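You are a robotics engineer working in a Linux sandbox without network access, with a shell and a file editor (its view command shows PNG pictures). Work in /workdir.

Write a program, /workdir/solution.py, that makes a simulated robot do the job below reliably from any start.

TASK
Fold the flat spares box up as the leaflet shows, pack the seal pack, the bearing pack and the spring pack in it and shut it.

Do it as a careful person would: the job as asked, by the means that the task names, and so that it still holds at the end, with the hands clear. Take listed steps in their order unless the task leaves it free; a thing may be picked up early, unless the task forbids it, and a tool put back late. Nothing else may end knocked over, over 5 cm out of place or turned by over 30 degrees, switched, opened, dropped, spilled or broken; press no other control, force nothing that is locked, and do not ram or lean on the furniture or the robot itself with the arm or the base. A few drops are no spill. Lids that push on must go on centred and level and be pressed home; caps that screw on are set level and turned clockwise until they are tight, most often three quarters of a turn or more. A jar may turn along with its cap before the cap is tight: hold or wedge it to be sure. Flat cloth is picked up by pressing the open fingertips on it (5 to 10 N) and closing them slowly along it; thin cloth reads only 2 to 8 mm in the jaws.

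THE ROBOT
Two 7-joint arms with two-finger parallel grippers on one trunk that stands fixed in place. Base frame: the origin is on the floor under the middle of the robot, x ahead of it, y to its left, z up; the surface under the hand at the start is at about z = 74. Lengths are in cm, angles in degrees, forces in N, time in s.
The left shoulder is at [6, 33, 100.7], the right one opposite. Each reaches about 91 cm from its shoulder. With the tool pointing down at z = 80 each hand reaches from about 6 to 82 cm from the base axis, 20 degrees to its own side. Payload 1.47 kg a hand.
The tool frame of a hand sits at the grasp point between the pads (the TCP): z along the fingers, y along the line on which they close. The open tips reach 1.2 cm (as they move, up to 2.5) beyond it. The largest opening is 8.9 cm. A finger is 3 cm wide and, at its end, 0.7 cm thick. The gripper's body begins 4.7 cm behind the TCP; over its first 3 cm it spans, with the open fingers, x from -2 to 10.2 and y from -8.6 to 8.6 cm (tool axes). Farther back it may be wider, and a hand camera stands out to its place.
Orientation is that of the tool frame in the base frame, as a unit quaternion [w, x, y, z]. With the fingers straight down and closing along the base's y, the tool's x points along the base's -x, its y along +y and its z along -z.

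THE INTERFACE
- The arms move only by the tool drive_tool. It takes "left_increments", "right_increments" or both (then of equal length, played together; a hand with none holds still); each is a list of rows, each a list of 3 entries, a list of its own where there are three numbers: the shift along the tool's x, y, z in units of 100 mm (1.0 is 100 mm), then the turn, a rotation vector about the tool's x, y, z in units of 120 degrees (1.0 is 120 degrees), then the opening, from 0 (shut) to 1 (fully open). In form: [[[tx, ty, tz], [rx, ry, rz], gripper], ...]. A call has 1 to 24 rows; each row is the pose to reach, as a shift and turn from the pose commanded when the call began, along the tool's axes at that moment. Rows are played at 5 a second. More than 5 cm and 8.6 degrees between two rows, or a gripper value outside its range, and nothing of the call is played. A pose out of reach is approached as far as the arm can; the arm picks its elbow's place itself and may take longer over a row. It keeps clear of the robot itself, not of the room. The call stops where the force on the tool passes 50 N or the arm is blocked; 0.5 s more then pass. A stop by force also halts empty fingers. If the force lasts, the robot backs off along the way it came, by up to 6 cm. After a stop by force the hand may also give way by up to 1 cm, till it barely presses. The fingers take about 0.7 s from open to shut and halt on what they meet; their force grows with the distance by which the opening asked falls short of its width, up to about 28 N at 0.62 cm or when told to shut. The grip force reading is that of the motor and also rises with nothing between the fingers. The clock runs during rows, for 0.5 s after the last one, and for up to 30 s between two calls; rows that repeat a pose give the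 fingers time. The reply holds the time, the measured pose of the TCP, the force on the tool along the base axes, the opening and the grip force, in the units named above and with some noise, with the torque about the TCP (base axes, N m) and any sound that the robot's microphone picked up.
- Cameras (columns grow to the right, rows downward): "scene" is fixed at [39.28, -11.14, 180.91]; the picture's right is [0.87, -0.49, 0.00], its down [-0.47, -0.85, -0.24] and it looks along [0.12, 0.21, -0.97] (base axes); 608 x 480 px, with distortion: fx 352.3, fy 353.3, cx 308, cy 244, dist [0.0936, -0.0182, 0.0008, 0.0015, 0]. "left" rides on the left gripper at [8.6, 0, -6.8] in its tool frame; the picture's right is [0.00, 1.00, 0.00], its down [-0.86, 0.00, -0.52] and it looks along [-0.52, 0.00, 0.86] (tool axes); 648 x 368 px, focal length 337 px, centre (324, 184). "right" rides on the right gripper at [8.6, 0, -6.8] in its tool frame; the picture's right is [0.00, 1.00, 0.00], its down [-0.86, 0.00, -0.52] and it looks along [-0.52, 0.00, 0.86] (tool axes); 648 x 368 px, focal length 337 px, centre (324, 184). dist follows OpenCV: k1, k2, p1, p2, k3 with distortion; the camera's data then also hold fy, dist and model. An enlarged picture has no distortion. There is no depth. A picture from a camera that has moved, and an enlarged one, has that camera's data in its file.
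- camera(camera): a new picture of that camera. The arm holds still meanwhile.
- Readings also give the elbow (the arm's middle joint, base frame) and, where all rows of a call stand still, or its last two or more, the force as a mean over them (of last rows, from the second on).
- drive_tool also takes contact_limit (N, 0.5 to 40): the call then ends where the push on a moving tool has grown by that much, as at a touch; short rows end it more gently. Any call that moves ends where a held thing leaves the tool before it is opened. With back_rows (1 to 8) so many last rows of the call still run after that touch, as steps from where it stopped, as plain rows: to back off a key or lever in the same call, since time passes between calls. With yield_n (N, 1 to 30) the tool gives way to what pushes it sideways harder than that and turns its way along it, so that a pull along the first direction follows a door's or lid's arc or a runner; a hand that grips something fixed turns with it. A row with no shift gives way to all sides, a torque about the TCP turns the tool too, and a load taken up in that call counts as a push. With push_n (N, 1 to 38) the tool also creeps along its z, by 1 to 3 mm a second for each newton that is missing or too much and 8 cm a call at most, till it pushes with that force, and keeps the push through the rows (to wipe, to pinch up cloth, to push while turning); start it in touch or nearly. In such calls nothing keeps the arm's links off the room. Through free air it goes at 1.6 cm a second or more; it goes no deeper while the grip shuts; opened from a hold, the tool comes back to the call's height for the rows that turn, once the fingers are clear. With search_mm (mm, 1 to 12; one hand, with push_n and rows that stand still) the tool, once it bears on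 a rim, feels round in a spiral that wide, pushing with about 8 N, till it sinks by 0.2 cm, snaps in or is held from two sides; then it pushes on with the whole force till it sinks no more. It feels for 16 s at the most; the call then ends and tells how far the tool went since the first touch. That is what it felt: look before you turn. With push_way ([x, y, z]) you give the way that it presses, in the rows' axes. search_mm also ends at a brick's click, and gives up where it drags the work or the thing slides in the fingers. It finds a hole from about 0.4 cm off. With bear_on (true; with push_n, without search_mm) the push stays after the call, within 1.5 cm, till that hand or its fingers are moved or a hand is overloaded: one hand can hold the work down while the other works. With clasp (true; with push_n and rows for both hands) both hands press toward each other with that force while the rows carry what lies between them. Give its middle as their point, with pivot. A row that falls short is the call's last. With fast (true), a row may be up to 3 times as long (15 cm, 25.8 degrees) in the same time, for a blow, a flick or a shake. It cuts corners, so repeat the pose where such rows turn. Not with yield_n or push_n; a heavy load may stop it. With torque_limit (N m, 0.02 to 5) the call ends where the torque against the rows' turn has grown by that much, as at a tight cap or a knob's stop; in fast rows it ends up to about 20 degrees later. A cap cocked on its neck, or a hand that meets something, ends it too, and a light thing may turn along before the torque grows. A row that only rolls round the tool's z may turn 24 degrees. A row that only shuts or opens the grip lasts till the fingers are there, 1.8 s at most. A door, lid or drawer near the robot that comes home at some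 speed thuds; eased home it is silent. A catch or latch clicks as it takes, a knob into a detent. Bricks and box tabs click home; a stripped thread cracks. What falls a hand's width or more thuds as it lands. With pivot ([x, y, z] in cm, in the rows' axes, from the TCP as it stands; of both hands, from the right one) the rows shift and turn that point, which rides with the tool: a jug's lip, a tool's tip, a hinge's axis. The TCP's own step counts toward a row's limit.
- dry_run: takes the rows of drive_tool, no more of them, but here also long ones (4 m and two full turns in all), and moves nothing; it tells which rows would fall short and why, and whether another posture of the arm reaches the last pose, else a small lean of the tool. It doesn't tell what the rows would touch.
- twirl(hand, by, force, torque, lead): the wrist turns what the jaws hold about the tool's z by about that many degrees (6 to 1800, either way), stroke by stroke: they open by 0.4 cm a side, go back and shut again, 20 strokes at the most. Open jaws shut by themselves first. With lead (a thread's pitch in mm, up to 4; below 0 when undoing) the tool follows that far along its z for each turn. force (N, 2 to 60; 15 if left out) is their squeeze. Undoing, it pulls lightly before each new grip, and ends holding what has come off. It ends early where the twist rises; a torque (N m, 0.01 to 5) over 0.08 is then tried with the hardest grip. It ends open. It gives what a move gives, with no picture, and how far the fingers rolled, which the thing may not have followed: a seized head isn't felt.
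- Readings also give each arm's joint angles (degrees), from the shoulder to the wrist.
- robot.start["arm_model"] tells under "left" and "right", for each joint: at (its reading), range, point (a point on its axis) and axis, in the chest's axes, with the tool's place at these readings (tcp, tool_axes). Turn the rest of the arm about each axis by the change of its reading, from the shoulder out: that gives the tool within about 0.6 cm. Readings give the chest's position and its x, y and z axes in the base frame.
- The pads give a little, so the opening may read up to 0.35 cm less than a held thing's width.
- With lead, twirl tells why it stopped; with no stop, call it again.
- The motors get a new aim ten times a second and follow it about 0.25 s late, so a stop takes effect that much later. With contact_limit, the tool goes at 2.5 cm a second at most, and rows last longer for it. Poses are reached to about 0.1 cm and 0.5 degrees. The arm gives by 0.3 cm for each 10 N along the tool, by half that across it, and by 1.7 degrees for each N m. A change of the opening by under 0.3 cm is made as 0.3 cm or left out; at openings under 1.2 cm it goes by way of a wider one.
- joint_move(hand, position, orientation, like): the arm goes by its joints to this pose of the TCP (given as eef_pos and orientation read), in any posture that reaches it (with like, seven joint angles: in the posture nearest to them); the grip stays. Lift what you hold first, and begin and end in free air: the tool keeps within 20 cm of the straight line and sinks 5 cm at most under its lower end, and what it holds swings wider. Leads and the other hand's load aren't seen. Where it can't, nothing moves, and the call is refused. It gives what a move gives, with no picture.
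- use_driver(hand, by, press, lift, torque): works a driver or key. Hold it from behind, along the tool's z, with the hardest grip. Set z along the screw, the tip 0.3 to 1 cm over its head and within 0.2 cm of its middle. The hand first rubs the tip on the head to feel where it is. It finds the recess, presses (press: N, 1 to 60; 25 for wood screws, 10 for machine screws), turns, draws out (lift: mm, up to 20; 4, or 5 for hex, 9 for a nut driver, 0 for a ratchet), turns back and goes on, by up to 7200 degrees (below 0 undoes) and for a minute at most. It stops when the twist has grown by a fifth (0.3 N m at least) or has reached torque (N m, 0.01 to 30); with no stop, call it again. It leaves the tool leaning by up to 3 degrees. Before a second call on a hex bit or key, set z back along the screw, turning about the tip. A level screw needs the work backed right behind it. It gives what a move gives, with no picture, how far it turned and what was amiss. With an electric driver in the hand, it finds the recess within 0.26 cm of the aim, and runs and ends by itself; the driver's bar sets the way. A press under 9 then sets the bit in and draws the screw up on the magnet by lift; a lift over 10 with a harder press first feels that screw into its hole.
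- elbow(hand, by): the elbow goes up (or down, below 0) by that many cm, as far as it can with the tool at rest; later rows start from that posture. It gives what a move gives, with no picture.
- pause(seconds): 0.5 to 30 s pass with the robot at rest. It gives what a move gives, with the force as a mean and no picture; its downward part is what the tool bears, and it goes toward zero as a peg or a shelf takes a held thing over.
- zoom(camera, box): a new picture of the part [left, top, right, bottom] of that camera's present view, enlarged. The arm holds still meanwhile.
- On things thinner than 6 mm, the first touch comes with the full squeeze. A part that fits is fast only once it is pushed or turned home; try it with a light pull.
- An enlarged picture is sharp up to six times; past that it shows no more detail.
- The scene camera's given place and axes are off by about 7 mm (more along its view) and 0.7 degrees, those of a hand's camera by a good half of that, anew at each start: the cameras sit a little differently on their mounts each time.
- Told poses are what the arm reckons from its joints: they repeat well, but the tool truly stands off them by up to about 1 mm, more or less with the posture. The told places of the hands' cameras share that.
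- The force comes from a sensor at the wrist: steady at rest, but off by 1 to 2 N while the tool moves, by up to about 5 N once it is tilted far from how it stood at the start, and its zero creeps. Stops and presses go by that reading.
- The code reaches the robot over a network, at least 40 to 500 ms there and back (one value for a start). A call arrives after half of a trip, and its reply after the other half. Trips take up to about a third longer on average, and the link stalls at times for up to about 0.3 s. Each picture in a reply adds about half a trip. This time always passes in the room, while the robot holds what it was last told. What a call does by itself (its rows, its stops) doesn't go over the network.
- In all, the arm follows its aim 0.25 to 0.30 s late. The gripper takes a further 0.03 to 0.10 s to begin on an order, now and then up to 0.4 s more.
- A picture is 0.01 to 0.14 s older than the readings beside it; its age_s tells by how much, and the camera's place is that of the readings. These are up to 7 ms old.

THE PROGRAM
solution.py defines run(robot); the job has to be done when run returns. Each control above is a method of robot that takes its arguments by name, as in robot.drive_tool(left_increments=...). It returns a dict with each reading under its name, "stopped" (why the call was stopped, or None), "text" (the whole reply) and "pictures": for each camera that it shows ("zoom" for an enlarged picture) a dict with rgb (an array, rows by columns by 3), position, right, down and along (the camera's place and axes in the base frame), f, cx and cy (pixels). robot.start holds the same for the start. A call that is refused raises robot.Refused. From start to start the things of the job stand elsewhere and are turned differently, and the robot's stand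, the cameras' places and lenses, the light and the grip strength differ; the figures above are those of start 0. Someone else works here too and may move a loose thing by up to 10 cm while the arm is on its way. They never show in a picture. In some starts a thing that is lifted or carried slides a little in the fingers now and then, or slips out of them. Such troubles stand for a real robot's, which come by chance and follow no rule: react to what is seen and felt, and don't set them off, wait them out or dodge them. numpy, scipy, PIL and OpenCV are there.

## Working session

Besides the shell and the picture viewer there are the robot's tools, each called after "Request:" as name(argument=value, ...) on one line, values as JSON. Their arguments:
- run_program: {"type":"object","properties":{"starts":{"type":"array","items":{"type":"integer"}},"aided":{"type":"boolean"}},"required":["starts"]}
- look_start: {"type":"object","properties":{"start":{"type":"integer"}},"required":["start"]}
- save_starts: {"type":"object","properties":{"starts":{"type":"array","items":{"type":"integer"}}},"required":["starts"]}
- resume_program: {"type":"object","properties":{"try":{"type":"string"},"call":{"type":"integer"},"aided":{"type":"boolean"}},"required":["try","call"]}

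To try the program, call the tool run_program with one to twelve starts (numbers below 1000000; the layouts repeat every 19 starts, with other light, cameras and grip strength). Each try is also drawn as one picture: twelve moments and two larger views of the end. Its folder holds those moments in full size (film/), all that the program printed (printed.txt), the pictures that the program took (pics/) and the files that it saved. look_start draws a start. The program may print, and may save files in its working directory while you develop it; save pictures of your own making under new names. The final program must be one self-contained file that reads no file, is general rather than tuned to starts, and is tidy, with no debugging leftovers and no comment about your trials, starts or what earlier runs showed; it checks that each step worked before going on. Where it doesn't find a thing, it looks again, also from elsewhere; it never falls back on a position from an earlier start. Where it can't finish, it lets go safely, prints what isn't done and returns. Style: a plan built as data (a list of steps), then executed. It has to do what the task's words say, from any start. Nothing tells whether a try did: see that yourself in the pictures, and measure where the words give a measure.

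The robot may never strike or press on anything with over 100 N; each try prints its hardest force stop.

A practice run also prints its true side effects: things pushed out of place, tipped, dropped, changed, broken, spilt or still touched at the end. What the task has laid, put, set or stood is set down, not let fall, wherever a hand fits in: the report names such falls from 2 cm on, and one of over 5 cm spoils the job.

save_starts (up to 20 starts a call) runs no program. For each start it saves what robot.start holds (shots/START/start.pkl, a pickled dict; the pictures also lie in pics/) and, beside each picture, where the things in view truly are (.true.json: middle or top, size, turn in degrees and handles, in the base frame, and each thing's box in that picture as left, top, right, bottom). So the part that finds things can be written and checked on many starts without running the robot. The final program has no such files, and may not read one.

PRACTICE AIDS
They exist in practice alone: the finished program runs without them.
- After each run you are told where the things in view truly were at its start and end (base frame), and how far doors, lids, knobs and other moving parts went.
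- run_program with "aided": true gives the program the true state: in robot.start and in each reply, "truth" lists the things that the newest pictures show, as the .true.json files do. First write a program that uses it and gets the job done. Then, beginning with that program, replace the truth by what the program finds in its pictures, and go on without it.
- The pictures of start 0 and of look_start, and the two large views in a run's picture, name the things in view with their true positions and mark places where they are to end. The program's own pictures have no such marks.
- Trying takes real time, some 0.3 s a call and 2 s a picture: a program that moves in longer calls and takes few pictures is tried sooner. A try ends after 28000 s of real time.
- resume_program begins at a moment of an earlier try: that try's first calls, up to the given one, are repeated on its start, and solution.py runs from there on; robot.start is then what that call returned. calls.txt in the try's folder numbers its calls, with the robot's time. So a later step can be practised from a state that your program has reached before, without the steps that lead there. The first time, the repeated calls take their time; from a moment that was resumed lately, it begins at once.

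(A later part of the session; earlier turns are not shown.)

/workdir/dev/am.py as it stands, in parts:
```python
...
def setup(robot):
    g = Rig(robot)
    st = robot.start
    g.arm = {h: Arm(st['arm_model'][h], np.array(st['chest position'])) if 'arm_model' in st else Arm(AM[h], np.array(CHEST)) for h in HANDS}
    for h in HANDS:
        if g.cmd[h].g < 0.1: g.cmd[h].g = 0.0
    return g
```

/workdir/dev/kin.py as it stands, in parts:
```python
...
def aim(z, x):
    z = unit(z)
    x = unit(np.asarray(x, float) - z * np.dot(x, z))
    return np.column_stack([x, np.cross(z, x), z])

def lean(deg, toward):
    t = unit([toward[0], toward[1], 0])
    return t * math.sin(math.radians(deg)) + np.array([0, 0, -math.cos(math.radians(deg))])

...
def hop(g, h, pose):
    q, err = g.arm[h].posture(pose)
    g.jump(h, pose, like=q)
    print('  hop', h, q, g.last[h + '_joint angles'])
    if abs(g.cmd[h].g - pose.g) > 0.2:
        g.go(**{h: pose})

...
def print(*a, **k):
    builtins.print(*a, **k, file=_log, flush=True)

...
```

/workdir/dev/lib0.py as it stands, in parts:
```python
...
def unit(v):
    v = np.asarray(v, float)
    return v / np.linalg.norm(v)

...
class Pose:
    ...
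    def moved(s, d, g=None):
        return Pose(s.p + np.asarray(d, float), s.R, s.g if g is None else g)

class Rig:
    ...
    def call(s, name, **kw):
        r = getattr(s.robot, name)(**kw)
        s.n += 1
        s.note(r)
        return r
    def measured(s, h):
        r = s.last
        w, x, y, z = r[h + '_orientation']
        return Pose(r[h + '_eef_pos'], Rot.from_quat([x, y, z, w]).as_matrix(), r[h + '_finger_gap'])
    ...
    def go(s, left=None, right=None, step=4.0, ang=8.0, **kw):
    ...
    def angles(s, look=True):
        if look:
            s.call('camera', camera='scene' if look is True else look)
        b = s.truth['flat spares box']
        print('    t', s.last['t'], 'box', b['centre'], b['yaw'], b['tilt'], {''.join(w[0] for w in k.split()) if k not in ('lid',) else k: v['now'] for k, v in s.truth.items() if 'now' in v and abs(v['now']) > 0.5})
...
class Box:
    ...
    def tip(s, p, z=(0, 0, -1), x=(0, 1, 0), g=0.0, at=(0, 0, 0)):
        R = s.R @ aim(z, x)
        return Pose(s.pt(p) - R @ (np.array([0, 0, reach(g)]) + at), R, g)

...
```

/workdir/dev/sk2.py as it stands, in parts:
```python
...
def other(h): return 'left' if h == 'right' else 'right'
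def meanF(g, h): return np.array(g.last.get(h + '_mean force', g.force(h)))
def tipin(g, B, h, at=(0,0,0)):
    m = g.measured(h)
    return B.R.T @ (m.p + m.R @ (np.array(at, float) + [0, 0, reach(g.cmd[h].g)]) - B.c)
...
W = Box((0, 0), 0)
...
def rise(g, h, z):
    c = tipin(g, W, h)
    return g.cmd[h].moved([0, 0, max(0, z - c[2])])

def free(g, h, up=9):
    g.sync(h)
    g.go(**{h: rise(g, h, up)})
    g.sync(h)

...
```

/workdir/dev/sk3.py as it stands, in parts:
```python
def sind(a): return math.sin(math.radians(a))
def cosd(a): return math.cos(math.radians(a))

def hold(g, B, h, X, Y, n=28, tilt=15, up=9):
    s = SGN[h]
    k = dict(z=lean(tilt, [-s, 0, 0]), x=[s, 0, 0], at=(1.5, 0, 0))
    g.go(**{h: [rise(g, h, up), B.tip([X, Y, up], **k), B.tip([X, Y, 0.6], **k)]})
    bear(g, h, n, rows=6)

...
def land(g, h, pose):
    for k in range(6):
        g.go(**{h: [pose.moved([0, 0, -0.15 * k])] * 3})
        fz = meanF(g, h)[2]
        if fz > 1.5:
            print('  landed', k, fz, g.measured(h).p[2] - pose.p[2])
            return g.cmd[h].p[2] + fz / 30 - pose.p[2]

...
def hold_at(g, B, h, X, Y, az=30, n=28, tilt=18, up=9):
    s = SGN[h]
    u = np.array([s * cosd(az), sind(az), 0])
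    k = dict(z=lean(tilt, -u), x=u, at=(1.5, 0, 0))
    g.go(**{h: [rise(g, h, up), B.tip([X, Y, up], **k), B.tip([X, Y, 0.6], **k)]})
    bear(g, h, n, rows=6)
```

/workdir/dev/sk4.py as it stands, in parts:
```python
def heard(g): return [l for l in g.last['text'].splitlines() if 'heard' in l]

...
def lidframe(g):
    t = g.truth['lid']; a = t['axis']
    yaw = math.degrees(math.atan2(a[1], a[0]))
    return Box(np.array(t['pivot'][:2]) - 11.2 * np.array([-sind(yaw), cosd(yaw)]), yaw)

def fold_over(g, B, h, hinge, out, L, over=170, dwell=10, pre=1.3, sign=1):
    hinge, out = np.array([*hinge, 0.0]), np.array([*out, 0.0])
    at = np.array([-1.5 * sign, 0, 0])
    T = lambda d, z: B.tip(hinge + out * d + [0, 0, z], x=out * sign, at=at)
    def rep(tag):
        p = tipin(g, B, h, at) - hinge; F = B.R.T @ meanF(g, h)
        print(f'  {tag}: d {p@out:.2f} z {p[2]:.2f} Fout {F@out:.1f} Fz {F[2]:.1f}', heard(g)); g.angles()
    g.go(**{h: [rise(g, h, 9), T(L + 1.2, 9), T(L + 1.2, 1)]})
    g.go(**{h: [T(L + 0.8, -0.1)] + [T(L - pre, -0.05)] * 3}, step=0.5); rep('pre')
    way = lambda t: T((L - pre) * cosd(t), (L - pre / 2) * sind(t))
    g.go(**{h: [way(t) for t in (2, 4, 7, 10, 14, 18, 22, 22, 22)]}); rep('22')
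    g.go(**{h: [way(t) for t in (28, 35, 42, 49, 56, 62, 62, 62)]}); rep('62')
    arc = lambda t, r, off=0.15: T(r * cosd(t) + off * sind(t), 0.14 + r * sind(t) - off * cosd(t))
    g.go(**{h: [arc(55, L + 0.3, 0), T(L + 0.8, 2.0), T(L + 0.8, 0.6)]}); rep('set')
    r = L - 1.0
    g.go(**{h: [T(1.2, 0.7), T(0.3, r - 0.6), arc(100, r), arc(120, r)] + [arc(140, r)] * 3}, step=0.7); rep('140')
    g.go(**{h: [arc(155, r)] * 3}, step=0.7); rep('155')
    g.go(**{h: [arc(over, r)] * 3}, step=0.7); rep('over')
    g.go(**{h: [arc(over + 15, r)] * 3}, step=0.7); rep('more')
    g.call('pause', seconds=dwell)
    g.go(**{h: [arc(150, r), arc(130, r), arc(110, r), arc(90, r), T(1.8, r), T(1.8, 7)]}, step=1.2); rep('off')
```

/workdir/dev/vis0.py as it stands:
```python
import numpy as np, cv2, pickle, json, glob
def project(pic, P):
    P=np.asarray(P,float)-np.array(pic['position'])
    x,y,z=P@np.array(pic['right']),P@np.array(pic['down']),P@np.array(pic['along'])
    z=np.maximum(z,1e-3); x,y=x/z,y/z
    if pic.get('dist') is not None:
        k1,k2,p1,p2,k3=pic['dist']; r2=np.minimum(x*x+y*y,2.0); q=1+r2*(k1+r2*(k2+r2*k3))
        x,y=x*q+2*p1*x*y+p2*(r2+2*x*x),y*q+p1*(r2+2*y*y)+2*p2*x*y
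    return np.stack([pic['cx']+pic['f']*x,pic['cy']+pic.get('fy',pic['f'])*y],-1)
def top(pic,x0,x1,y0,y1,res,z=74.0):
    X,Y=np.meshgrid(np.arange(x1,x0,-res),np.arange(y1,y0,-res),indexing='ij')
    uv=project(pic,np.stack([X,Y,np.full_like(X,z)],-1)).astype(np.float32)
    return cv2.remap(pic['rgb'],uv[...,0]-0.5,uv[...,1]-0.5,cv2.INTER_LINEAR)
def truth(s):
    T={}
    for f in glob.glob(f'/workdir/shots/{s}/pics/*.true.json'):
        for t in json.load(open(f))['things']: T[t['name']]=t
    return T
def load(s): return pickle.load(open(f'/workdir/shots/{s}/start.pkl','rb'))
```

View /tmp/m.png

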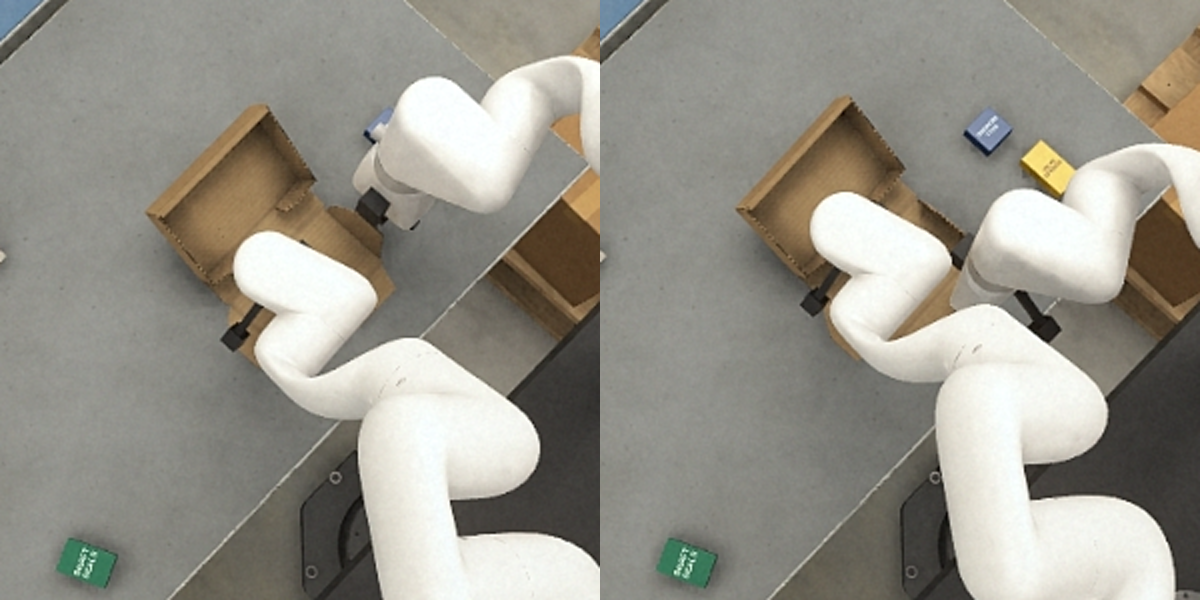

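```bash
cd /workdir; sed -n 248,262p runs/029_start16/calls.txt; python3 - <<'E'
import re
s=open('/workdir/dev/sk4.py').read()
s=s.replace("""Fz {F[2]:.1f}', heard(g)); g.angles()""","""Fz {F[2]:.1f} | holder', tipin(g, B, other(h)), B.R.T @ meanF(g, other(h)), heard(g)); g.angles()""")
open('/workdir/dev/sk4.py','w').write(s)
E
cat > dev/e17.py <<'E'
def run(robot):
    g = setup(robot)
    free(g, 'left'); g.angles(); B = lidframe(g)
    hold_at(g, B, 'left', 1, 14, az=-30, n=24); g.angles(); B = lidframe(g)
    print(tipin(g, B, 'left'), meanF(g, 'left'))
    g.go(right=[rise(g, 'right', 9), B.tip([-4, 29, 9], x=[-1, 0, 0])])
    hop(g, 'right', B.tip([-4, 29, 9], x=[0, 1, 0]))
    print(tipin(g, B, 'left'), meanF(g, 'left'))
    fold_over(g, B, 'right', (-1.5, 23.01), (0, 1), 3.9, dwell=15, pre=1.0)
    g.call('camera', camera='right')
    g.call('pause', seconds=0.5); print('calls', g.n)
E
dev/mk.sh lib0.py kin.py am.py sk2.py sk3.py sk4.py e17.py
```

```text
248 380.4 s drive_tool
249 380.5 s camera
250 380.6 s camera
251 381.9 s drive_tool
252 382.0 s camera
253 383.9 s drive_tool
254 385.7 s drive_tool
255 385.7 s camera
256 387.6 s drive_tool
257 393.6 s joint_move
258 395.0 s drive_tool
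259 397.6 s drive_tool
260 397.7 s camera
261 400.1 s drive_tool
262 400.2 s camera
```

Request:
resume_program(try="029_start16", call=250, aided=true)

```text
start 16: the program ran to its end; ended at 432 s after 29 calls; force stops 0; side effects: sb box lid is still touched; picture: runs/030_start16/film.png
truly, at the start (base frame, cm): flat spares box middle [51.6, 16.2, 74.1], turned 82.0 degrees; seal pack middle [42.5, 41.0, 74.9], turned -66.0 degrees; flat spares box inside top [51.5, 16.2, 74.3], turned 82.0 degrees; bearing pack middle [46.4, -3.4, 74.9], turned 140.0 degrees; spring pack middle [44.4, -21.2, 74.9], turned -146.0 degrees; flat spares box left side middle [50.0, 3.7, 74.1], turned to 0.0 degrees (shut 90.0, open 0.0); flat spares box left back ear middle [41.3, 4.9, 74.1], turned to 0.0 degrees (shut 90.0, open 0.0); flat spares box left front ear middle [58.9, 2.6, 74.1], turned to -0.0 degrees (shut 90.0, open 0.0); flat spares box left lid wing middle [32.9, 7.1, 74.1], turned to 0.0 degrees (shut 90.0, open 0.0); flat spares box right lid wing middle [35.9, 29.9, 74.1], turned to 0.0 degrees (shut 90.0, open 0.0); flat spares box right back ear middle [44.6, 29.8, 74.1], turned to 0.0 degrees (shut 90.0, open 0.0); flat spares box lid middle [34.7, 18.5, 74.1], turned to -0.0 degrees (shut 90.0, open 0.0); flat spares box back wall middle [42.9, 17.4, 74.1], turned to -0.0 degrees (shut 90.0, open 0.0); flat spares box lid flap middle [26.9, 19.5, 74.1], turned to -0.0 degrees (shut 90.0, open 0.0); flat spares box front wall middle [60.4, 15.0, 74.1], turned to -0.0 degrees (shut 90.0, open 0.0); flat spares box right side middle [53.3, 28.6, 74.1], turned to 0.0 degrees (shut 90.0, open 0.0)
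truly, at the end (base frame, cm): flat spares box middle [65.8, -8.0, 77.9], turned 92.0 degrees; seal pack middle [42.5, 41.0, 74.9], turned -66.0 degrees; bearing pack middle [55.2, -32.1, 74.9], turned 90.0 degrees; spring pack middle [45.0, -34.0, 74.9], turned -90.0 degrees; flat spares box lid middle [49.6, -8.5, 74.1], turned to 6.2 degrees (shut 90.0, open 0.0); flat spares box back wall middle [57.8, -8.2, 74.4], turned to 24.2 degrees (shut 90.0, open 0.0); flat spares box lid flap middle [43.1, -8.8, 76.0], turned to 72.7 degrees (shut 90.0, open 0.0); flat spares box right back ear middle [58.6, -0.7, 76.7], turned to 80.4 degrees (shut 90.0, open 0.0); flat spares box left back ear middle [59.4, -15.6, 76.8], turned to 85.5 degrees (shut 90.0, open 0.0); flat spares box left lid wing middle [49.6, -17.8, 75.9], turned to 103.5 degrees (shut 90.0, open 0.0); flat spares box right lid wing middle [48.9, 2.9, 74.2], turned to 0.4 degrees (shut 90.0, open 0.0); flat spares box right side middle [64.2, 2.2, 80.0], turned to 88.5 degrees (shut 90.0, open 0.0); flat spares box left side middle [64.9, -18.1, 80.0], turned to 90.8 degrees (shut 90.0, open 0.0); flat spares box wall top middle [68.6, -7.9, 85.2], turned to 78.2 degrees (shut 90.0, open 0.0); flat spares box front wall middle [70.1, -7.8, 83.2], turned to 89.5 degrees (shut 90.0, open 0.0)
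truly, parts that move: flat spares box left side turns from 90 (shut) to 0 (open) degrees: 0 at the start, 0 to 90.9 on the way, 90.8 at the end; flat spares box left back ear turns from 90 (shut) to 0 (open) degrees: 0 at the start, 0 to 86.1 on the way, 85.5 at the end; flat spares box left front ear turns from 90 (shut) to 0 (open) degrees: -0 at the start, -0 to 89.6 on the way, 89.6 at the end; flat spares box left lid wing turns from 90 (shut) to 0 (open) degrees: 0 at the start, 0 to 172 on the way, 103.5 at the end; flat spares box right lid wing turns from 90 (shut) to 0 (open) degrees: 0 at the start, 0 to 0.4 on the way, 0.4 at the end; flat spares box right back ear turns from 90 (shut) to 0 (open) degrees: 0 at the start, 0 to 81.9 on the way, 80.4 at the end; flat spares box lid turns from 90 (shut) to 0 (open) degrees: -0 at the start, -0 to 6.8 on the way, 6.2 at the end; flat spares box back wall turns from 90 (shut) to 0 (open) degrees: -0 at the start, -0 to 28.6 on the way, 24.2 at the end
```

```bash
cd /workdir; dev/lg | cut -c1-220 | sed -E "s/'(rbe|lbe|wt|iw|rs|ls|fw|lfe|rfe)': [0-9.]+,? ?//g"; dev/hp 2 1 2
```

```text
runs/030_start16
    t 382.1 box [65.6, -8.0, 74.1] 91.0 0 {'lid': 6.8, 'bw': 27.0, 'llw': 103.5, }
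    t 386.3 box [64.6, -8.0, 77.9] 91.0 31 {'lid': 6.5, 'bw': 24.1, 'llw': 103.5, }
[-0.35 14.04  0.73] [-5.38  7.76 18.35]
  hop right [  34.09   -8.84   -0.    146.95    0.01   41.88 -146.5 ] [37.7, -8.8, -3.6, 147.1, -0.9, 41.6, -145.7]
[-0.37 14.03  0.73] [-6.3  9.5 23.5]
  pre: d 3.64 z -0.10 Fout 14.7 Fz 7.2 | holder [-0.51 13.75  0.74] [ 6.54  0.46 20.91] []
    t 398.1 box [65.0, -8.2, 77.9] 91.0 30 {'lid': 6.3, 'bw': 24.1, 'llw': 103.5, }
  22: d 3.37 z 0.79 Fout 10.4 Fz -2.2 | holder [-0.57 13.58  0.75] [ 5.45 -1.07 22.4 ] []
    t 400.6 box [65.1, -8.1, 77.9] 91.0 30 {'lid': 6.3, 'bw': 24.1, 'llw': 103.5, 'lf': 12.5, }
  62: d 2.01 z 3.04 Fout 14.9 Fz 10.0 | holder [-0.59 13.54  0.75] [ 5.9  -1.31 23.07] []
    t 402.9 box [65.2, -8.2, 77.9] 91.0 30 {'lid': 6.3, 'bw': 24.1, 'llw': 103.5, 'lf': 51.2, }
  set: d 4.78 z 0.56 Fout 0.2 Fz -0.1 | holder [-0.58 13.54  0.75] [ 6.09 -0.66 23.7 ] []
    t 404.3 box [65.2, -8.2, 77.9] 91.0 30 {'lid': 6.3, 'bw': 24.1, 'llw': 103.5, 'lf': 22.1, }
  140: d -2.08 z 2.23 Fout 4.0 Fz 4.2 | holder [-0.61 13.12  0.74] [ 3.05 -9.15 22.09] []
    t 408.4 box [65.8, -8.0, 77.9] 92.0 30 {'lid': 6.2, 'bw': 24.2, 'llw': 103.5, 'lf': 115.9, }
   stopped:  ['right hand out of reach, approached as far as the arm can: row 2 (row 2: the arm would meet the other arm; short by 0.5 cm and 0.0 degrees)']
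  155: d -2.28 z 2.08 Fout 2.6 Fz 3.9 | holder [-0.61 13.12  0.74] [ 3.21 -9.03 22.1 ] []
    t 409.5 box [65.8, -8.0, 77.9] 92.0 30 {'lid': 6.2, 'bw': 24.2, 'llw': 103.5, 'lf': 122.2, }
   stopped:  ['right hand out of reach, approached as far as the arm can: row 1 (row 1: the arm would meet the other arm; short by 0.7 cm and 0.0 degrees)']
  over: d -2.28 z 2.07 Fout 2.5 Fz 4.0 | holder [-0.62 13.12  0.74] [ 2.91 -9.13 21.8 ] []
    t 410.5 box [65.8, -8.0, 77.9] 92.0 30 {'lid': 6.2, 'bw': 24.2, 'llw': 103.5, 'lf': 122.1, }
   stopped:  ['right hand out of reach, approached as far as the arm can: row 1 (row 1: the arm would meet the other arm; short by 0.5 cm and 0.0 degrees)']
  more: d -2.28 z 2.07 Fout 2.6 Fz 3.9 | holder [-0.62 13.12  0.74] [ 3.21 -9.03 22.3 ] []
    t 411.4 box [65.8, -8.0, 77.9] 92.0 30 {'lid': 6.2, 'bw': 24.2, 'llw': 103.5, 'lf': 122.1, }
  off: d 1.82 z 6.83 Fout 0.0 Fz 0.1 | holder [-0.62 13.13  0.74] [ 3.21 -8.93 22.2 ] []
    t 430.1 box [65.8, -8.0, 77.9] 92.0 30 {'lid': 6.2, 'bw': 24.2, 'llw': 103.5, 'lf': 72.7, }
calls 29
(1296, 368)
```

```bash
cd /workdir; python3 - <<'E'
s=open('/workdir/dev/sk4.py').read()
s=s.replace("pre=1.3, sign=1):","pre=1.3, sign=1, side=(0, 0, 0), tilt=0):")
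s=s.replace("""    r = L - 1.0
""","""    r = L - 1.0
    T = lambda d, z: B.tip(hinge + side + out * d + [0, 0, z], z=lean(tilt, -out), x=out * sign, at=at)
    if tilt: g.go(**{h: [T(L + 0.8, 3 * sind(tilt) + 0.3), T(L - 0.5, 3 * sind(tilt) + 0.3)]})
""").replace("T(1.2, 0.7), T(0.3","T(1.2, 0.7 + 3 * sind(tilt)), T(0.3")
open('/workdir/dev/sk4.py','w').write(s)
E
cat > dev/e17.py <<'E'
def run(robot):
    g = setup(robot)
    free(g, 'left'); g.angles(); B = lidframe(g)
    hold(g, B, 'left', 3.5, 15, n=26); g.angles(); B = lidframe(g)
    g.go(right=[rise(g, 'right', 9), B.tip([-4, 29, 9], x=[-1, 0, 0])])
    hop(g, 'right', B.tip([-4, 29, 9], x=[0, 1, 0]))
    fold_over(g, B, 'right', (-1.5, 23.01), (0, 1), 3.9, dwell=15, pre=1.0, side=(-5, 0, 0))
    print('calls', g.n)
    g.go(right=[rise(g, 'right', 12), B.tip([-14, 20, 12], x=[0, 1, 0])])
    hop(g, 'right', B.tip([-14, 20, 12], x=[-1, 0, 0]))
    free(g, 'left', 16); g.go(left=B.tip([16, 17, 16], x=[1, 0, 0])); g.angles(); B = lidframe(g)
    hold(g, B, 'right', -3, 17, n=24, up=14); g.angles(); B = lidframe(g)
    fold_over(g, B, 'left', (9.7, 18), (1, 0), 3.7, dwell=15, pre=0.9, over=155)
    free(g, 'left', 14)
    free(g, 'right', 16); g.go(right=B.tip([-16, 17, 16], x=[-1, 0, 0])); g.angles()
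    g.call('pause', seconds=0.5); print('calls', g.n)
E
dev/mk.sh lib0.py kin.py am.py sk2.py sk3.py sk4.py e17.py
```

```text
(no output)
```

Request:
resume_program(try="029_start16", call=250, aided=true)

```text
start 16: the program ran to its end; ended at 491 s after 60 calls; force stops 0; side effects: none; picture: runs/031_start16/film.png
truly, at the start (base frame, cm): flat spares box middle [51.6, 16.2, 74.1], turned 82.0 degrees; seal pack middle [42.5, 41.0, 74.9], turned -66.0 degrees; flat spares box inside top [51.5, 16.2, 74.3], turned 82.0 degrees; bearing pack middle [46.4, -3.4, 74.9], turned 140.0 degrees; spring pack middle [44.4, -21.2, 74.9], turned -146.0 degrees; flat spares box left side middle [50.0, 3.7, 74.1], turned to 0.0 degrees (shut 90.0, open 0.0); flat spares box left back ear middle [41.3, 4.9, 74.1], turned to 0.0 degrees (shut 90.0, open 0.0); flat spares box left front ear middle [58.9, 2.6, 74.1], turned to -0.0 degrees (shut 90.0, open 0.0); flat spares box left lid wing middle [32.9, 7.1, 74.1], turned to 0.0 degrees (shut 90.0, open 0.0); flat spares box right lid wing middle [35.9, 29.9, 74.1], turned to 0.0 degrees (shut 90.0, open 0.0); flat spares box right back ear middle [44.6, 29.8, 74.1], turned to 0.0 degrees (shut 90.0, open 0.0); flat spares box lid middle [34.7, 18.5, 74.1], turned to -0.0 degrees (shut 90.0, open 0.0); flat spares box back wall middle [42.9, 17.4, 74.1], turned to -0.0 degrees (shut 90.0, open 0.0); flat spares box lid flap middle [26.9, 19.5, 74.1], turned to -0.0 degrees (shut 90.0, open 0.0); flat spares box front wall middle [60.4, 15.0, 74.1], turned to -0.0 degrees (shut 90.0, open 0.0); flat spares box right side middle [53.3, 28.6, 74.1], turned to 0.0 degrees (shut 90.0, open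 0.0)
truly, at the end (base frame, cm): flat spares box middle [66.2, -8.0, 74.1], turned 92.0 degrees; seal pack middle [42.5, 41.0, 74.9], turned -66.0 degrees; flat spares box inside top [66.1, -8.0, 74.3], turned 92.0 degrees; bearing pack middle [55.2, -32.1, 74.9], turned 90.0 degrees; spring pack middle [45.0, -34.0, 74.9], turned -90.0 degrees; flat spares box right lid wing middle [50.6, 0.8, 80.6], turned to 101.2 degrees (shut 90.0, open 0.0); flat spares box left lid wing middle [51.2, -17.8, 80.6], turned to 103.4 degrees (shut 90.0, open 0.0); flat spares box lid flap middle [43.5, -8.8, 83.0], turned to 2.4 degrees (shut 90.0, open 0.0); flat spares box lid middle [50.3, -8.5, 79.0], turned to 7.2 degrees (shut 90.0, open 0.0); flat spares box right back ear middle [59.4, -0.7, 76.6], turned to 79.9 degrees (shut 90.0, open 0.0); flat spares box left back ear middle [60.2, -15.6, 76.5], turned to 85.2 degrees (shut 90.0, open 0.0); flat spares box back wall middle [57.6, -8.3, 75.1], turned to 23.0 degrees (shut 90.0, open 0.0); flat spares box right side middle [65.9, 2.2, 76.6], turned to 88.6 degrees (shut 90.0, open 0.0); flat spares box left side middle [66.6, -18.1, 76.6], turned to 90.8 degrees (shut 90.0, open 0.0); flat spares box wall top middle [72.3, -7.8, 79.0], turned to 78.2 degrees (shut 90.0, open 0.0); flat spares box inner wall middle [71.9, -7.8, 76.7], turned to 100.7 degrees (shut 90.0, open 0.0)
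truly, parts that move: flat spares box left side turns from 90 (shut) to 0 (open) degrees: 0 at the start, 0 to 90.8 on the way, 90.8 at the end; flat spares box left back ear turns from 90 (shut) to 0 (open) degrees: 0 at the start, 0 to 86.1 on the way, 85.2 at the end; flat spares box left front ear turns from 90 (shut) to 0 (open) degrees: -0 at the start, -0 to -0 on the way, -0 at the end; flat spares box left lid wing turns from 90 (shut) to 0 (open) degrees: 0 at the start, 0 to 103.5 on the way, 103.4 at the end; flat spares box right lid wing turns from 90 (shut) to 0 (open) degrees: 0 at the start, 0 to 168.3 on the way, 101.2 at the end; flat spares box right back ear turns from 90 (shut) to 0 (open) degrees: 0 at the start, 0 to 81.9 on the way, 79.9 at the end; flat spares box lid turns from 90 (shut) to 0 (open) degrees: -0 at the start, -0 to 8.1 on the way, 7.2 at the end; flat spares box back wall turns from 90 (shut) to 0 (open) degrees: -0 at the start, -0 to 28.6 on the way, 23 at the end
```

```bash
cd /workdir; dev/lg | cut -c1-220 | sed -E "s/'(rbe|lbe|wt|iw|rs|ls|fw|lfe|rfe)': [0-9.]+,? ?//g"; dev/hp 2 1 2
```

```text
runs/031_start16
    t 381.9 box [65.6, -8.0, 74.1] 91.0 0 {'lid': 6.9, 'bw': 27.1, 'llw': 103.5, }
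    t 385.4 box [64.5, -8.0, 78.1] 91.0 32 {'lid': 6.4, 'bw': 25.8, 'llw': 103.5, }
  hop right [  33.87   -8.78   -0.    146.9     0.01   41.88 -146.71] [37.6, -8.8, -3.7, 147.0, -1.1, 41.7, -145.8]
  pre: d 3.67 z -0.07 Fout 14.0 Fz 7.1 | holder [ 1.73 13.88  0.65] [ 5.35  2.53 22.98] []
    t 397.3 box [64.9, -8.1, 78.1] 91.0 32 {'lid': 6.3, 'bw': 25.8, 'llw': 103.5, }
  22: d 3.39 z 0.78 Fout 9.7 Fz -2.5 | holder [ 1.68 13.74  0.7 ] [ 4.63  0.9  23.99] []
    t 399.9 box [65.1, -8.0, 78.1] 92.0 32 {'lid': 6.3, 'bw': 25.8, 'llw': 103.5, 'lf': 12.5, }
  62: d 1.42 z 2.94 Fout 0.3 Fz -0.2 | holder [ 1.67 13.71  0.7 ] [ 5.74  2.19 26.28] []
    t 402.2 box [65.1, -8.0, 78.1] 92.0 32 {'lid': 6.3, 'bw': 25.8, 'llw': 103.5, 'lf': 2.6, }
  set: d 4.77 z 0.60 Fout 0.2 Fz -0.2 | holder [ 1.67 13.71  0.7 ] [ 5.82  2.04 26.1 ] []
    t 403.5 box [65.1, -8.0, 78.1] 92.0 32 {'lid': 6.3, 'bw': 25.8, 'llw': 103.5, 'lf': 2.6, }
  140: d -2.10 z 2.07 Fout 0.3 Fz -0.3 | holder [ 1.66 13.71  0.7 ] [ 5.73  2.11 26.29] []
    t 408.3 box [65.1, -8.0, 78.1] 92.0 32 {'lid': 6.3, 'bw': 25.8, 'llw': 103.5, 'lf': 2.6, }
  155: d -2.55 z 1.44 Fout 0.2 Fz -0.3 | holder [ 1.66 13.71  0.7 ] [ 5.68  2.1  26.22] []
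    t 409.9 box [65.1, -8.0, 78.1] 92.0 32 {'lid': 6.3, 'bw': 25.8, 'llw': 103.5, 'lf': 2.6, }
  over: d -2.81 z 0.71 Fout 0.2 Fz -0.2 | holder [ 1.66 13.71  0.7 ] [ 5.65  2.08 26.21] []
    t 411.4 box [65.1, -8.0, 78.1] 92.0 32 {'lid': 6.3, 'bw': 25.8, 'llw': 103.5, 'lf': 2.6, }
  more: d -2.86 z 0.20 Fout 2.0 Fz 4.4 | holder [ 1.66 13.71  0.7 ] [ 5.65  1.92 26.08] []
    t 413.0 box [65.1, -8.0, 78.1] 92.0 32 {'lid': 6.3, 'bw': 25.8, 'llw': 103.5, 'lf': 1.6, }
  off: d 1.84 z 6.96 Fout 0.1 Fz -0.2 | holder [ 1.65 13.7   0.7 ] [ 5.52  1.74 26.  ] []
    t 431.5 box [65.1, -8.0, 78.1] 92.0 32 {'lid': 6.3, 'bw': 25.8, 'llw': 103.5, 'lf': 2.3, }
calls 27
  hop right [ 15.36  -4.44  -0.33 136.49  -0.03  47.95 104.47] [11.7, -4.4, 3.4, 136.6, 0.1, 47.8, 104.3]
    t 443.6 box [66.2, -8.0, 74.1] 92.0 0 {'lid': 8.1, 'bw': 24.9, 'llw': 103.4, 'lf': 2.3, }
    t 448.1 box [65.2, -8.0, 78.0] 92.0 31 {'lid': 6.6, 'bw': 24.1, 'llw': 103.4, 'lf': 2.3, }
  pre: d 4.00 z 0.04 Fout 18.1 Fz 9.3 | holder [-1.39 16.33  0.51] [-7.83  9.09 23.26] []
    t 452.2 box [65.2, -8.0, 78.0] 92.0 31 {'lid': 6.6, 'bw': 24.1, 'llw': 103.4, 'lf': 2.3, }
  22: d 3.89 z 0.94 Fout 17.0 Fz 0.4 | holder [-1.4  16.3   0.51] [-7.99  9.05 23.49] []
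    t 454.8 box [65.2, -8.0, 78.0] 92.0 31 {'lid': 6.6, 'bw': 24.1, 'llw': 103.4, 'rlw': 13.6, 'lf': 2.3, }
  62: d 1.52 z 2.95 Fout 4.8 Fz 2.8 | holder [-1.42 16.27  0.51] [-7.99  8.58 23.33] []
    t 457.1 box [65.3, -8.0, 78.0] 92.0 31 {'lid': 6.6, 'bw': 24.1, 'llw': 103.4, 'rlw': 69.1, 'lf': 2.4, }
  set: d 4.51 z 0.71 Fout 0.5 Fz 0.8 | holder [-1.44 16.26  0.49] [-8.04  8.65 23.5 ] []
    t 458.5 box [65.3, -8.0, 78.0] 92.0 31 {'lid': 6.6, 'bw': 24.1, 'llw': 103.4, 'rlw': 33.4, 'lf': 2.4, }
  140: d -1.78 z 2.10 Fout 4.3 Fz 1.5 | holder [-1.43 16.26  0.49] [-7.88  8.49 23.31] []
    t 462.4 box [65.3, -8.0, 78.0] 92.0 31 {'lid': 6.6, 'bw': 24.1, 'llw': 103.4, 'rlw': 136.2, 'lf': 2.4, }
  155: d -2.27 z 1.57 Fout 3.6 Fz 2.7 | holder [-1.43 16.26  0.49] [-7.85  8.44 23.27] []
    t 463.9 box [65.3, -8.0, 78.0] 92.0 31 {'lid': 6.6, 'bw': 24.1, 'llw': 103.4, 'rlw': 151.7, 'lf': 2.4, }
  over: d -2.28 z 1.57 Fout 3.5 Fz 2.5 | holder [-1.43 16.25  0.49] [-7.85  8.39 23.22] []
    t 465.3 box [65.3, -8.0, 78.0] 92.0 31 {'lid': 6.6, 'bw': 24.1, 'llw': 103.4, 'rlw': 151.9, 'lf': 2.4, }
  more: d -2.62 z 0.89 Fout 2.6 Fz 3.2 | holder [-1.43 16.25  0.49] [-7.8   8.36 23.24] []
    t 466.8 box [65.3, -8.0, 78.0] 92.0 31 {'lid': 6.6, 'bw': 24.1, 'llw': 103.4, 'rlw': 167.9, 'lf': 2.4, }
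  off: d 1.77 z 7.05 Fout 0.5 Fz 0.5 | holder [-1.41 16.23  0.49] [-7.56  8.03 23.5 ] []
    t 485.1 box [65.3, -8.0, 78.0] 92.0 31 {'lid': 6.6, 'bw': 24.1, 'llw': 103.4, 'rlw': 101.2, 'lf': 2.4, }
    t 490.1 box [66.2, -8.0, 74.1] 92.0 0 {'lid': 7.2, 'bw': 23.0, 'llw': 103.4, 'rlw': 101.2, 'lf': 2.4, }
calls 60
(1296, 368)
```

```bash
cd /workdir; tail -1 runs/031_start16/calls.txt; cat >> dev/sk4.py <<'E'

def fold_over(g, B, h, hinge, out, L, over=185, dwell=10, load=17, side=(0, 0, 0)):
    hinge, out = np.array([*hinge, 0.0]), np.array([*out, 0.0])
    at = np.array([-1.5, 0, 0])
    T = lambda d, z: B.tip(hinge + out * d + [0, 0, z], x=out, at=at)
    def rep(tag):
        p = tipin(g, B, h, at) - hinge; F = B.R.T @ meanF(g, h)
        print(f'  {tag}: d {p@out:.2f} z {p[2]:.2f} Fout {F@out:.1f} Fz {F[2]:.1f} | holder', tipin(g, B, other(h)), B.R.T @ meanF(g, other(h)), heard(g)); g.angles()
        return p @ out, F @ out
    g.go(**{h: [rise(g, h, 9), T(L + 1.2, 9), T(L + 1.2, 1)]})
    z0 = land(g, h, T(L + 1.0, 0.1)) + 0.1
    c = L - 0.5
    for k in range(5):
        g.go(**{h: [T(c, z0)] * 3}, step=0.5); d, F = rep('pre')
        if F > load - 2: break
        c -= min(0.8, (load - F) / 12)
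    shift = d - L
    print('   shift', shift, 'c', c)
    way = lambda t: T(shift + (c - shift) * cosd(t), z0 + (c - shift) * sind(t))
    g.go(**{h: [way(t) for t in (3, 6, 10, 15, 20, 25, 30, 30, 30)]}); rep('30')
    g.go(**{h: [way(t) for t in (37, 44, 51, 58, 65, 72, 72, 72)]}); rep('72')
    hinge = hinge + out * shift
    arc = lambda t, r, off=0.15: T(r * cosd(t) + off * sind(t), 0.14 + r * sind(t) - off * cosd(t))
    g.go(**{h: [arc(60, L + 0.3, 0), T(L + 0.8, 2.0), T(L + 0.8, 0.6)]}); rep('set')
    r = L - 1.0
    hinge = hinge + side
    g.go(**{h: T(L + 0.8, 0.6)})
    g.go(**{h: [T(1.2, 0.7), T(0.3, r - 0.6), arc(100, r), arc(120, r)] + [arc(140, r)] * 3}, step=0.7); rep('140')
    g.go(**{h: [arc(155, r), arc(170, r)] + [arc(over, r)] * 3}, step=0.7); rep('over')
    g.call('pause', seconds=dwell)
    g.go(**{h: [arc(150, r), arc(130, r), arc(110, r), arc(90, r), T(1.8, r), T(1.8, 7)]}, step=1.2); rep('off')
E
cat > dev/e18.py <<'E'
def run(robot):
    g = setup(robot)
    g.angles(); B = Box((65.2, -8.0), 92)
    hold(g, B, 'left', 4, 16, n=26, up=14); g.angles(); B = lidframe(g)
    g.go(right=[rise(g, 'right', 9), B.tip([-8, 29, 12], x=[-1, 0, 0])])
    hop(g, 'right', B.tip([-4, 29, 9], x=[0, 1, 0]))
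    fold_over(g, B, 'right', (-1.5, 23.01), (0, 1), 3.9, dwell=15, side=(-4.5, 0, 0), over=195)
    print('calls', g.n)
    g.go(right=[rise(g, 'right', 12), B.tip([-18, 24, 14], x=[0, 1, 0])])
    hop(g, 'right', B.tip([-20, 15, 14], x=[-1, 0, 0]))
    free(g, 'left', 18); g.go(left=B.tip([20, 15, 18], x=[1, 0, 0])); g.angles()
    g.call('pause', seconds=0.5); print('calls', g.n)
E
dev/mk.sh lib0.py kin.py am.py sk2.py sk3.py sk4.py e18.py
```

```text
310 491.4 s pause
```

Request:
resume_program(try="031_start16", call=310, aided=true)

```text
start 16: the program ran to its end; ended at 557 s after 34 calls; force stops 0; side effects: none; picture: runs/032_start16/film.png
truly, at the start (base frame, cm): flat spares box middle [51.6, 16.2, 74.1], turned 82.0 degrees; seal pack middle [42.5, 41.0, 74.9], turned -66.0 degrees; flat spares box inside top [51.5, 16.2, 74.3], turned 82.0 degrees; bearing pack middle [46.4, -3.4, 74.9], turned 140.0 degrees; spring pack middle [44.4, -21.2, 74.9], turned -146.0 degrees; flat spares box left side middle [50.0, 3.7, 74.1], turned to 0.0 degrees (shut 90.0, open 0.0); flat spares box left back ear middle [41.3, 4.9, 74.1], turned to 0.0 degrees (shut 90.0, open 0.0); flat spares box left front ear middle [58.9, 2.6, 74.1], turned to -0.0 degrees (shut 90.0, open 0.0); flat spares box left lid wing middle [32.9, 7.1, 74.1], turned to 0.0 degrees (shut 90.0, open 0.0); flat spares box right lid wing middle [35.9, 29.9, 74.1], turned to 0.0 degrees (shut 90.0, open 0.0); flat spares box right back ear middle [44.6, 29.8, 74.1], turned to 0.0 degrees (shut 90.0, open 0.0); flat spares box lid middle [34.7, 18.5, 74.1], turned to -0.0 degrees (shut 90.0, open 0.0); flat spares box back wall middle [42.9, 17.4, 74.1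], turned to -0.0 degrees (shut 90.0, open 0.0); flat spares box lid flap middle [26.9, 19.5, 74.1], turned to -0.0 degrees (shut 90.0, open 0.0); flat spares box front wall middle [60.4, 15.0, 74.1], turned to -0.0 degrees (shut 90.0, open 0.0); flat spares box right side middle [53.3, 28.6, 74.1], turned to 0.0 degrees (shut 90.0, open 0.0)
truly, at the end (base frame, cm): flat spares box middle [66.6, -6.7, 74.1], turned 98.0 degrees; seal pack middle [42.5, 41.0, 74.9], turned -66.0 degrees; flat spares box inside top [66.4, -6.7, 74.3], turned 98.0 degrees; bearing pack middle [55.2, -32.1, 74.9], turned 90.0 degrees; spring pack middle [45.0, -34.0, 74.9], turned -90.0 degrees; flat spares box left lid wing middle [52.5, -18.0, 80.5], turned to 103.4 degrees (shut 90.0, open 0.0); flat spares box right lid wing middle [50.0, 0.5, 80.5], turned to 101.1 degrees (shut 90.0, open 0.0); flat spares box lid flap middle [46.8, -9.4, 83.2], turned to 99.6 degrees (shut 90.0, open 0.0); flat spares box left back ear middle [61.4, -14.9, 76.5], turned to 84.9 degrees (shut 90.0, open 0.0); flat spares box right back ear middle [59.1, -0.1, 76.6], turned to 79.6 degrees (shut 90.0, open 0.0); flat spares box lid middle [50.7, -8.9, 78.8], turned to 6.7 degrees (shut 90.0, open 0.0); flat spares box right side middle [65.2, 3.4, 76.6], turned to 88.6 degrees (shut 90.0, open 0.0); flat spares box left side middle [68.0, -16.7, 76.6], turned to 90.7 degrees (shut 90.0, open 0.0); flat spares box back wall middle [58.0, -7.9, 75.1], turned to 22.1 degrees (shut 90.0, open 0.0); flat spares box wall top middle [72.6, -5.9, 79.0], turned to 78.2 degrees (shut 90.0, open 0.0); flat spares box inner wall middle [72.3, -5.9, 76.7], turned to 100.7 degrees (shut 90.0, open 0.0)
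truly, parts that move: flat spares box left side turns from 90 (shut) to 0 (open) degrees: 0 at the start, 0 to 90.8 on the way, 90.7 at the end; flat spares box left back ear turns from 90 (shut) to 0 (open) degrees: 0 at the start, 0 to 86.1 on the way, 84.9 at the end; flat spares box left front ear turns from 90 (shut) to 0 (open) degrees: -0 at the start, -0 to -0 on the way, -0 at the end; flat spares box left lid wing turns from 90 (shut) to 0 (open) degrees: 0 at the start, 0 to 103.5 on the way, 103.4 at the end; flat spares box right lid wing turns from 90 (shut) to 0 (open) degrees: 0 at the start, 0 to 168.3 on the way, 101.1 at the end; flat spares box right back ear turns from 90 (shut) to 0 (open) degrees: 0 at the start, 0 to 81.9 on the way, 79.6 at the end; flat spares box lid turns from 90 (shut) to 0 (open) degrees: -0 at the start, -0 to 8.1 on the way, 6.7 at the end; flat spares box back wall turns from 90 (shut) to 0 (open) degrees: -0 at the start, -0 to 28.6 on the way, 22.1 at the end
```

```bash
cd /workdir; dev/lg | cut -c1-220 | sed -E "s/'(rbe|lbe|wt|iw|rs|ls|fw|lfe|rfe)': [0-9.]+,? ?//g"; dev/hp 2 1 2
```

```text
runs/032_start16
    t 491.4 box [66.2, -8.0, 74.1] 92.0 0 {'rlw': 101.2, 'llw': 103.4, 'lf': 2.4, 'lid': 7.2, 'bw': 23.0, }
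    t 495.5 box [65.3, -8.0, 77.8] 92.0 29 {'rlw': 101.2, 'llw': 103.4, 'lf': 2.4, 'lid': 6.3, 'bw': 22.5, }
  hop right [  32.62   -8.33    0.02  146.44    0.01   41.89 -149.09] [33.3, -8.3, -0.6, 146.5, -0.3, 41.7, -148.9]
  landed 2 1.59 -0.1699999999999875
  pre: d 3.87 z -0.10 Fout 10.8 Fz 8.2 | holder [ 2.27 16.72  0.66] [ 6.99  6.01 23.17] []
    t 510.9 box [65.5, -8.1, 77.8] 92.0 29 {'rlw': 101.1, 'llw': 103.4, 'lf': 2.3, 'lid': 6.3, 'bw': 22.5, }
  pre: d 3.67 z -0.08 Fout 16.6 Fz 11.0 | holder [ 2.25 16.55  0.69] [ 5.82  2.75 22.99] []
    t 512.5 box [65.7, -8.0, 77.8] 92.0 29 {'rlw': 101.1, 'llw': 103.4, 'lf': 2.1, 'lid': 6.3, 'bw': 22.5, }
   shift -0.22973349887462424 c 2.8802214910980903
  30: d 3.29 z 0.91 Fout 10.3 Fz -1.2 | holder [ 2.18 16.37  0.68] [ 5.45  1.25 24.57] []
    t 515.0 box [65.9, -7.9, 77.8] 93.0 29 {'rlw': 101.1, 'llw': 103.4, 'lf': 16.4, 'lid': 6.3, 'bw': 22.5, }
  72: d 1.21 z 3.29 Fout 17.3 Fz 18.8 | holder [ 2.15 16.19  0.69] [ 5.12 -0.98 24.56] []
    t 517.3 box [66.1, -7.8, 77.8] 93.0 29 {'rlw': 101.1, 'llw': 103.4, 'lf': 62.1, 'lid': 6.3, 'bw': 22.5, }
  set: d 4.74 z 0.56 Fout 0.0 Fz -0.1 | holder [ 2.15 16.19  0.69] [ 5.6  -0.07 25.7 ] []
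    t 518.6 box [66.1, -7.8, 77.8] 93.0 29 {'rlw': 101.1, 'llw': 103.4, 'lf': 28.2, 'lid': 6.3, 'bw': 22.5, }
  140: d -2.01 z 2.22 Fout 4.5 Fz 4.5 | holder [ 2.17 15.87  0.68] [ 5.32 -3.31 26.62] []
    t 523.8 box [66.7, -7.0, 77.8] 96.0 29 {'rlw': 101.1, 'llw': 103.4, 'lf': 106.6, 'lid': 6.2, 'bw': 22.6, }
  over: d -3.33 z 0.41 Fout 1.3 Fz 14.9 | holder [ 2.17 15.87  0.68] [ 5.25 -3.52 26.39] []
    t 526.2 box [66.7, -7.0, 77.8] 96.0 29 {'rlw': 101.1, 'llw': 103.4, 'lf': 172.0, 'lid': 6.2, 'bw': 22.6, }
  off: d 1.81 z 7.06 Fout 0.0 Fz -0.1 | holder [ 2.16 15.88  0.68] [ 5.31 -3.16 26.3 ] []
    t 544.7 box [66.7, -7.0, 77.8] 96.0 29 {'rlw': 101.1, 'llw': 103.4, 'lf': 103.6, 'lid': 6.2, 'bw': 22.6, }
calls 28
  hop right [  5.87   2.42  -0.28 124.93   0.02  52.64  93.85] [6.6, 2.5, -1.0, 124.9, -0.1, 52.5, 93.8]
    t 555.9 box [66.6, -6.7, 74.1] 98.0 0 {'rlw': 101.1, 'llw': 103.4, 'lf': 99.6, 'lid': 6.7, 'bw': 22.1, }
calls 34Traceback (most recent call last):
  File "/workdir/dev/mont.py", line 6, in <module>
    W=max(i.width for i in ims);H=max(i.height for i in ims)
ValueError: max() iterable argument is empty
```

```bash
cd /workdir; cat > dev/e19.py <<'E'
def run(robot):
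    import pickle
    g = setup(robot)
    out = []
    z = unit([0, -0.86, -0.52]); 
    L = Pose([45, 12, 100], aim(z, [0, 0.52, -0.86]), 8.9)
    g.go(left=g.cmd['left'].moved([0, 0, 0], g=8.9))
    hop(g, 'right', W.tip([45, -15, 16], x=[0, -1, 0]))
    hop(g, 'left', L)
    for gap in (0, 4.5, 8.9):
        g.go(right=[g.cmd['right'].moved([0, 0, 0], g=gap)] * 4)
        m = g.measured('right')
        out.append((m.p, m.R, m.g, g.call('camera', camera='left')['pictures']['left']))
    hop(g, 'right', W.tip([45, -15, 16], x=[1, 0, 0], g=0))
    g.go(right=[g.cmd['right']] * 4)
    m = g.measured('right')
    out.append((m.p, m.R, m.g, g.call('camera', camera='left')['pictures']['left']))
    pickle.dump(out, open('hand.pkl', 'wb'))
E
dev/mk.sh lib0.py kin.py am.py sk2.py sk3.py sk4.py e19.py
```

```text
(no output)
```

Request:
resume_program(try="032_start16", call=344, aided=true)

```text
start 16: the program ran to its end; ended at 573 s after 13 calls; force stops 0; side effects: none; picture: runs/033_start16/film.png
truly, at the start (base frame, cm): flat spares box middle [51.6, 16.2, 74.1], turned 82.0 degrees; seal pack middle [42.5, 41.0, 74.9], turned -66.0 degrees; flat spares box inside top [51.5, 16.2, 74.3], turned 82.0 degrees; bearing pack middle [46.4, -3.4, 74.9], turned 140.0 degrees; spring pack middle [44.4, -21.2, 74.9], turned -146.0 degrees; flat spares box left side middle [50.0, 3.7, 74.1], turned to 0.0 degrees (shut 90.0, open 0.0); flat spares box left back ear middle [41.3, 4.9, 74.1], turned to 0.0 degrees (shut 90.0, open 0.0); flat spares box left front ear middle [58.9, 2.6, 74.1], turned to -0.0 degrees (shut 90.0, open 0.0); flat spares box left lid wing middle [32.9, 7.1, 74.1], turned to 0.0 degrees (shut 90.0, open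 0.0); flat spares box right lid wing middle [35.9, 29.9, 74.1], turned to 0.0 degrees (shut 90.0, open 0.0); flat spares box right back ear middle [44.6, 29.8, 74.1], turned to 0.0 degrees (shut 90.0, open 0.0); flat spares box lid middle [34.7, 18.5, 74.1], turned to -0.0 degrees (shut 90.0, open 0.0); flat spares box back wall middle [42.9, 17.4, 74.1], turned to -0.0 degrees (shut 90.0, open 0.0); flat spares box lid flap middle [26.9, 19.5, 74.1], turned to -0.0 degrees (shut 90.0, open 0.0); flat spares box front wall middle [60.4, 15.0, 74.1], turned to -0.0 degrees (shut 90.0, open 0.0); flat spares box right side middle [53.3, 28.6, 74.1], turned to 0.0 degrees (shut 90.0, open 0.0)
truly, at the end (base frame, cm): flat spares box middle [66.6, -6.7, 74.1], turned 98.0 degrees; seal pack middle [42.5, 41.0, 74.9], turned -66.0 degrees; flat spares box inside top [66.4, -6.7, 74.3], turned 98.0 degrees; bearing pack middle [55.2, -32.1, 74.9], turned 90.0 degrees; spring pack middle [45.0, -34.0, 74.9], turned -90.0 degrees; flat spares box lid flap middle [46.8, -9.4, 83.2], turned to 99.6 degrees (shut 90.0, open 0.0); flat spares box left lid wing middle [52.5, -18.0, 80.5], turned to 103.4 degrees (shut 90.0, open 0.0); flat spares box lid middle [50.7, -8.9, 78.8], turned to 6.7 degrees (shut 90.0, open 0.0); flat spares box right lid wing middle [50.0, 0.5, 80.5], turned to 101.1 degrees (shut 90.0, open 0.0); flat spares box left back ear middle [61.4, -14.9, 76.5], turned to 84.9 degrees (shut 90.0, open 0.0); flat spares box back wall middle [58.0, -7.9, 75.1], turned to 22.1 degrees (shut 90.0, open 0.0); flat spares box right back ear middle [59.1, -0.1, 76.6], turned to 79.6 degrees (shut 90.0, open 0.0); flat spares box left side middle [68.0, -16.7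, 76.6], turned to 90.7 degrees (shut 90.0, open 0.0); flat spares box right side middle [65.2, 3.4, 76.6], turned to 88.6 degrees (shut 90.0, open 0.0); flat spares box wall top middle [72.6, -5.9, 79.0], turned to 78.2 degrees (shut 90.0, open 0.0); flat spares box inner wall middle [72.3, -5.9, 76.7], turned to 100.7 degrees (shut 90.0, open 0.0)
truly, parts that move: flat spares box left side turns from 90 (shut) to 0 (open) degrees: 0 at the start, 0 to 90.8 on the way, 90.7 at the end; flat spares box left back ear turns from 90 (shut) to 0 (open) degrees: 0 at the start, 0 to 85.2 on the way, 84.9 at the end; flat spares box left front ear turns from 90 (shut) to 0 (open) degrees: -0 at the start, -0 to -0 on the way, -0 at the end; flat spares box left lid wing turns from 90 (shut) to 0 (open) degrees: 0 at the start, 0 to 103.4 on the way, 103.4 at the end; flat spares box right lid wing turns from 90 (shut) to 0 (open) degrees: 0 at the start, 0 to 101.2 on the way, 101.1 at the end; flat spares box right back ear turns from 90 (shut) to 0 (open) degrees: 0 at the start, 0 to 79.9 on the way, 79.6 at the end; flat spares box lid turns from 90 (shut) to 0 (open) degrees: -0 at the start, -0 to 7.2 on the way, 6.7 at the end; flat spares box back wall turns from 90 (shut) to 0 (open) degrees: -0 at the start, -0 to 23 on the way, 22.1 at the end
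```

```bash
cd /workdir; dev/lg | cut -c1-220; cat > /tmp/h.py <<'E'
import pickle,glob,sys,cv2,numpy as np
sys.path.insert(0,'/workdir/dev')
from vis0 import project
f=sorted(glob.glob('/workdir/runs/*/hand.pkl'))[-1]
ims=[]
for i,(p,R,g,pic) in enumerate(pickle.load(open(f,'rb'))):
    S=24
    a,b=np.meshgrid(np.arange(-11,12,1/S),np.arange(-16,4,1/S))
    P=np.stack([np.full_like(a,-1.5),a,b],-1) if i<3 else np.stack([a,np.full_like(a,0),b],-1)
    uv=project(pic,p+P@R.T).astype(np.float32)
    im=cv2.remap(pic['rgb'],uv[...,0]-.5,uv[...,1]-.5,cv2.INTER_CUBIC)[...,::-1].copy()
    im=(255*(im/255.)**0.6).astype(np.uint8)
    for k in range(-10,12,2):
        cv2.line(im,(int((k+11)*S),0),(int((k+11)*S),20*S),(0,160,0),1); cv2.putText(im,str(k),(int((k+11)*S)+2,20*S-4),0,0.4,(0,0,255),1)
    for k in range(-14,4,2):
        cv2.line(im,(0,int((k+16)*S)),(23*S,int((k+16)*S)),(0,160,0),1); cv2.putText(im,str(k),(2,int((k+16)*S)-2),0,0.4,(0,0,255),1)
    ims.append(im)
cv2.imwrite('/tmp/m.png',np.vstack([np.hstack(ims[:2]),np.hstack(ims[2:])]))
E
python3 /tmp/h.py
```

```text
runs/033_start16
  hop right [ 24.67  -4.76   0.1  129.59   0.01  55.16 114.75] [15.9, -4.7, 8.8, 129.5, 1.0, 55.1, 114.2]
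  hop left [  5.28  -9.23  -1.77 136.03  65.6   69.23  58.7 ] [5.9, -9.3, -2.2, 136.1, 65.7, 68.9, 58.7]
  hop right [ 24.47  -4.75   0.29 129.59   0.03  55.16  24.74] [18.8, -4.5, 5.8, 129.3, 0.6, 55.4, 24.3]
```

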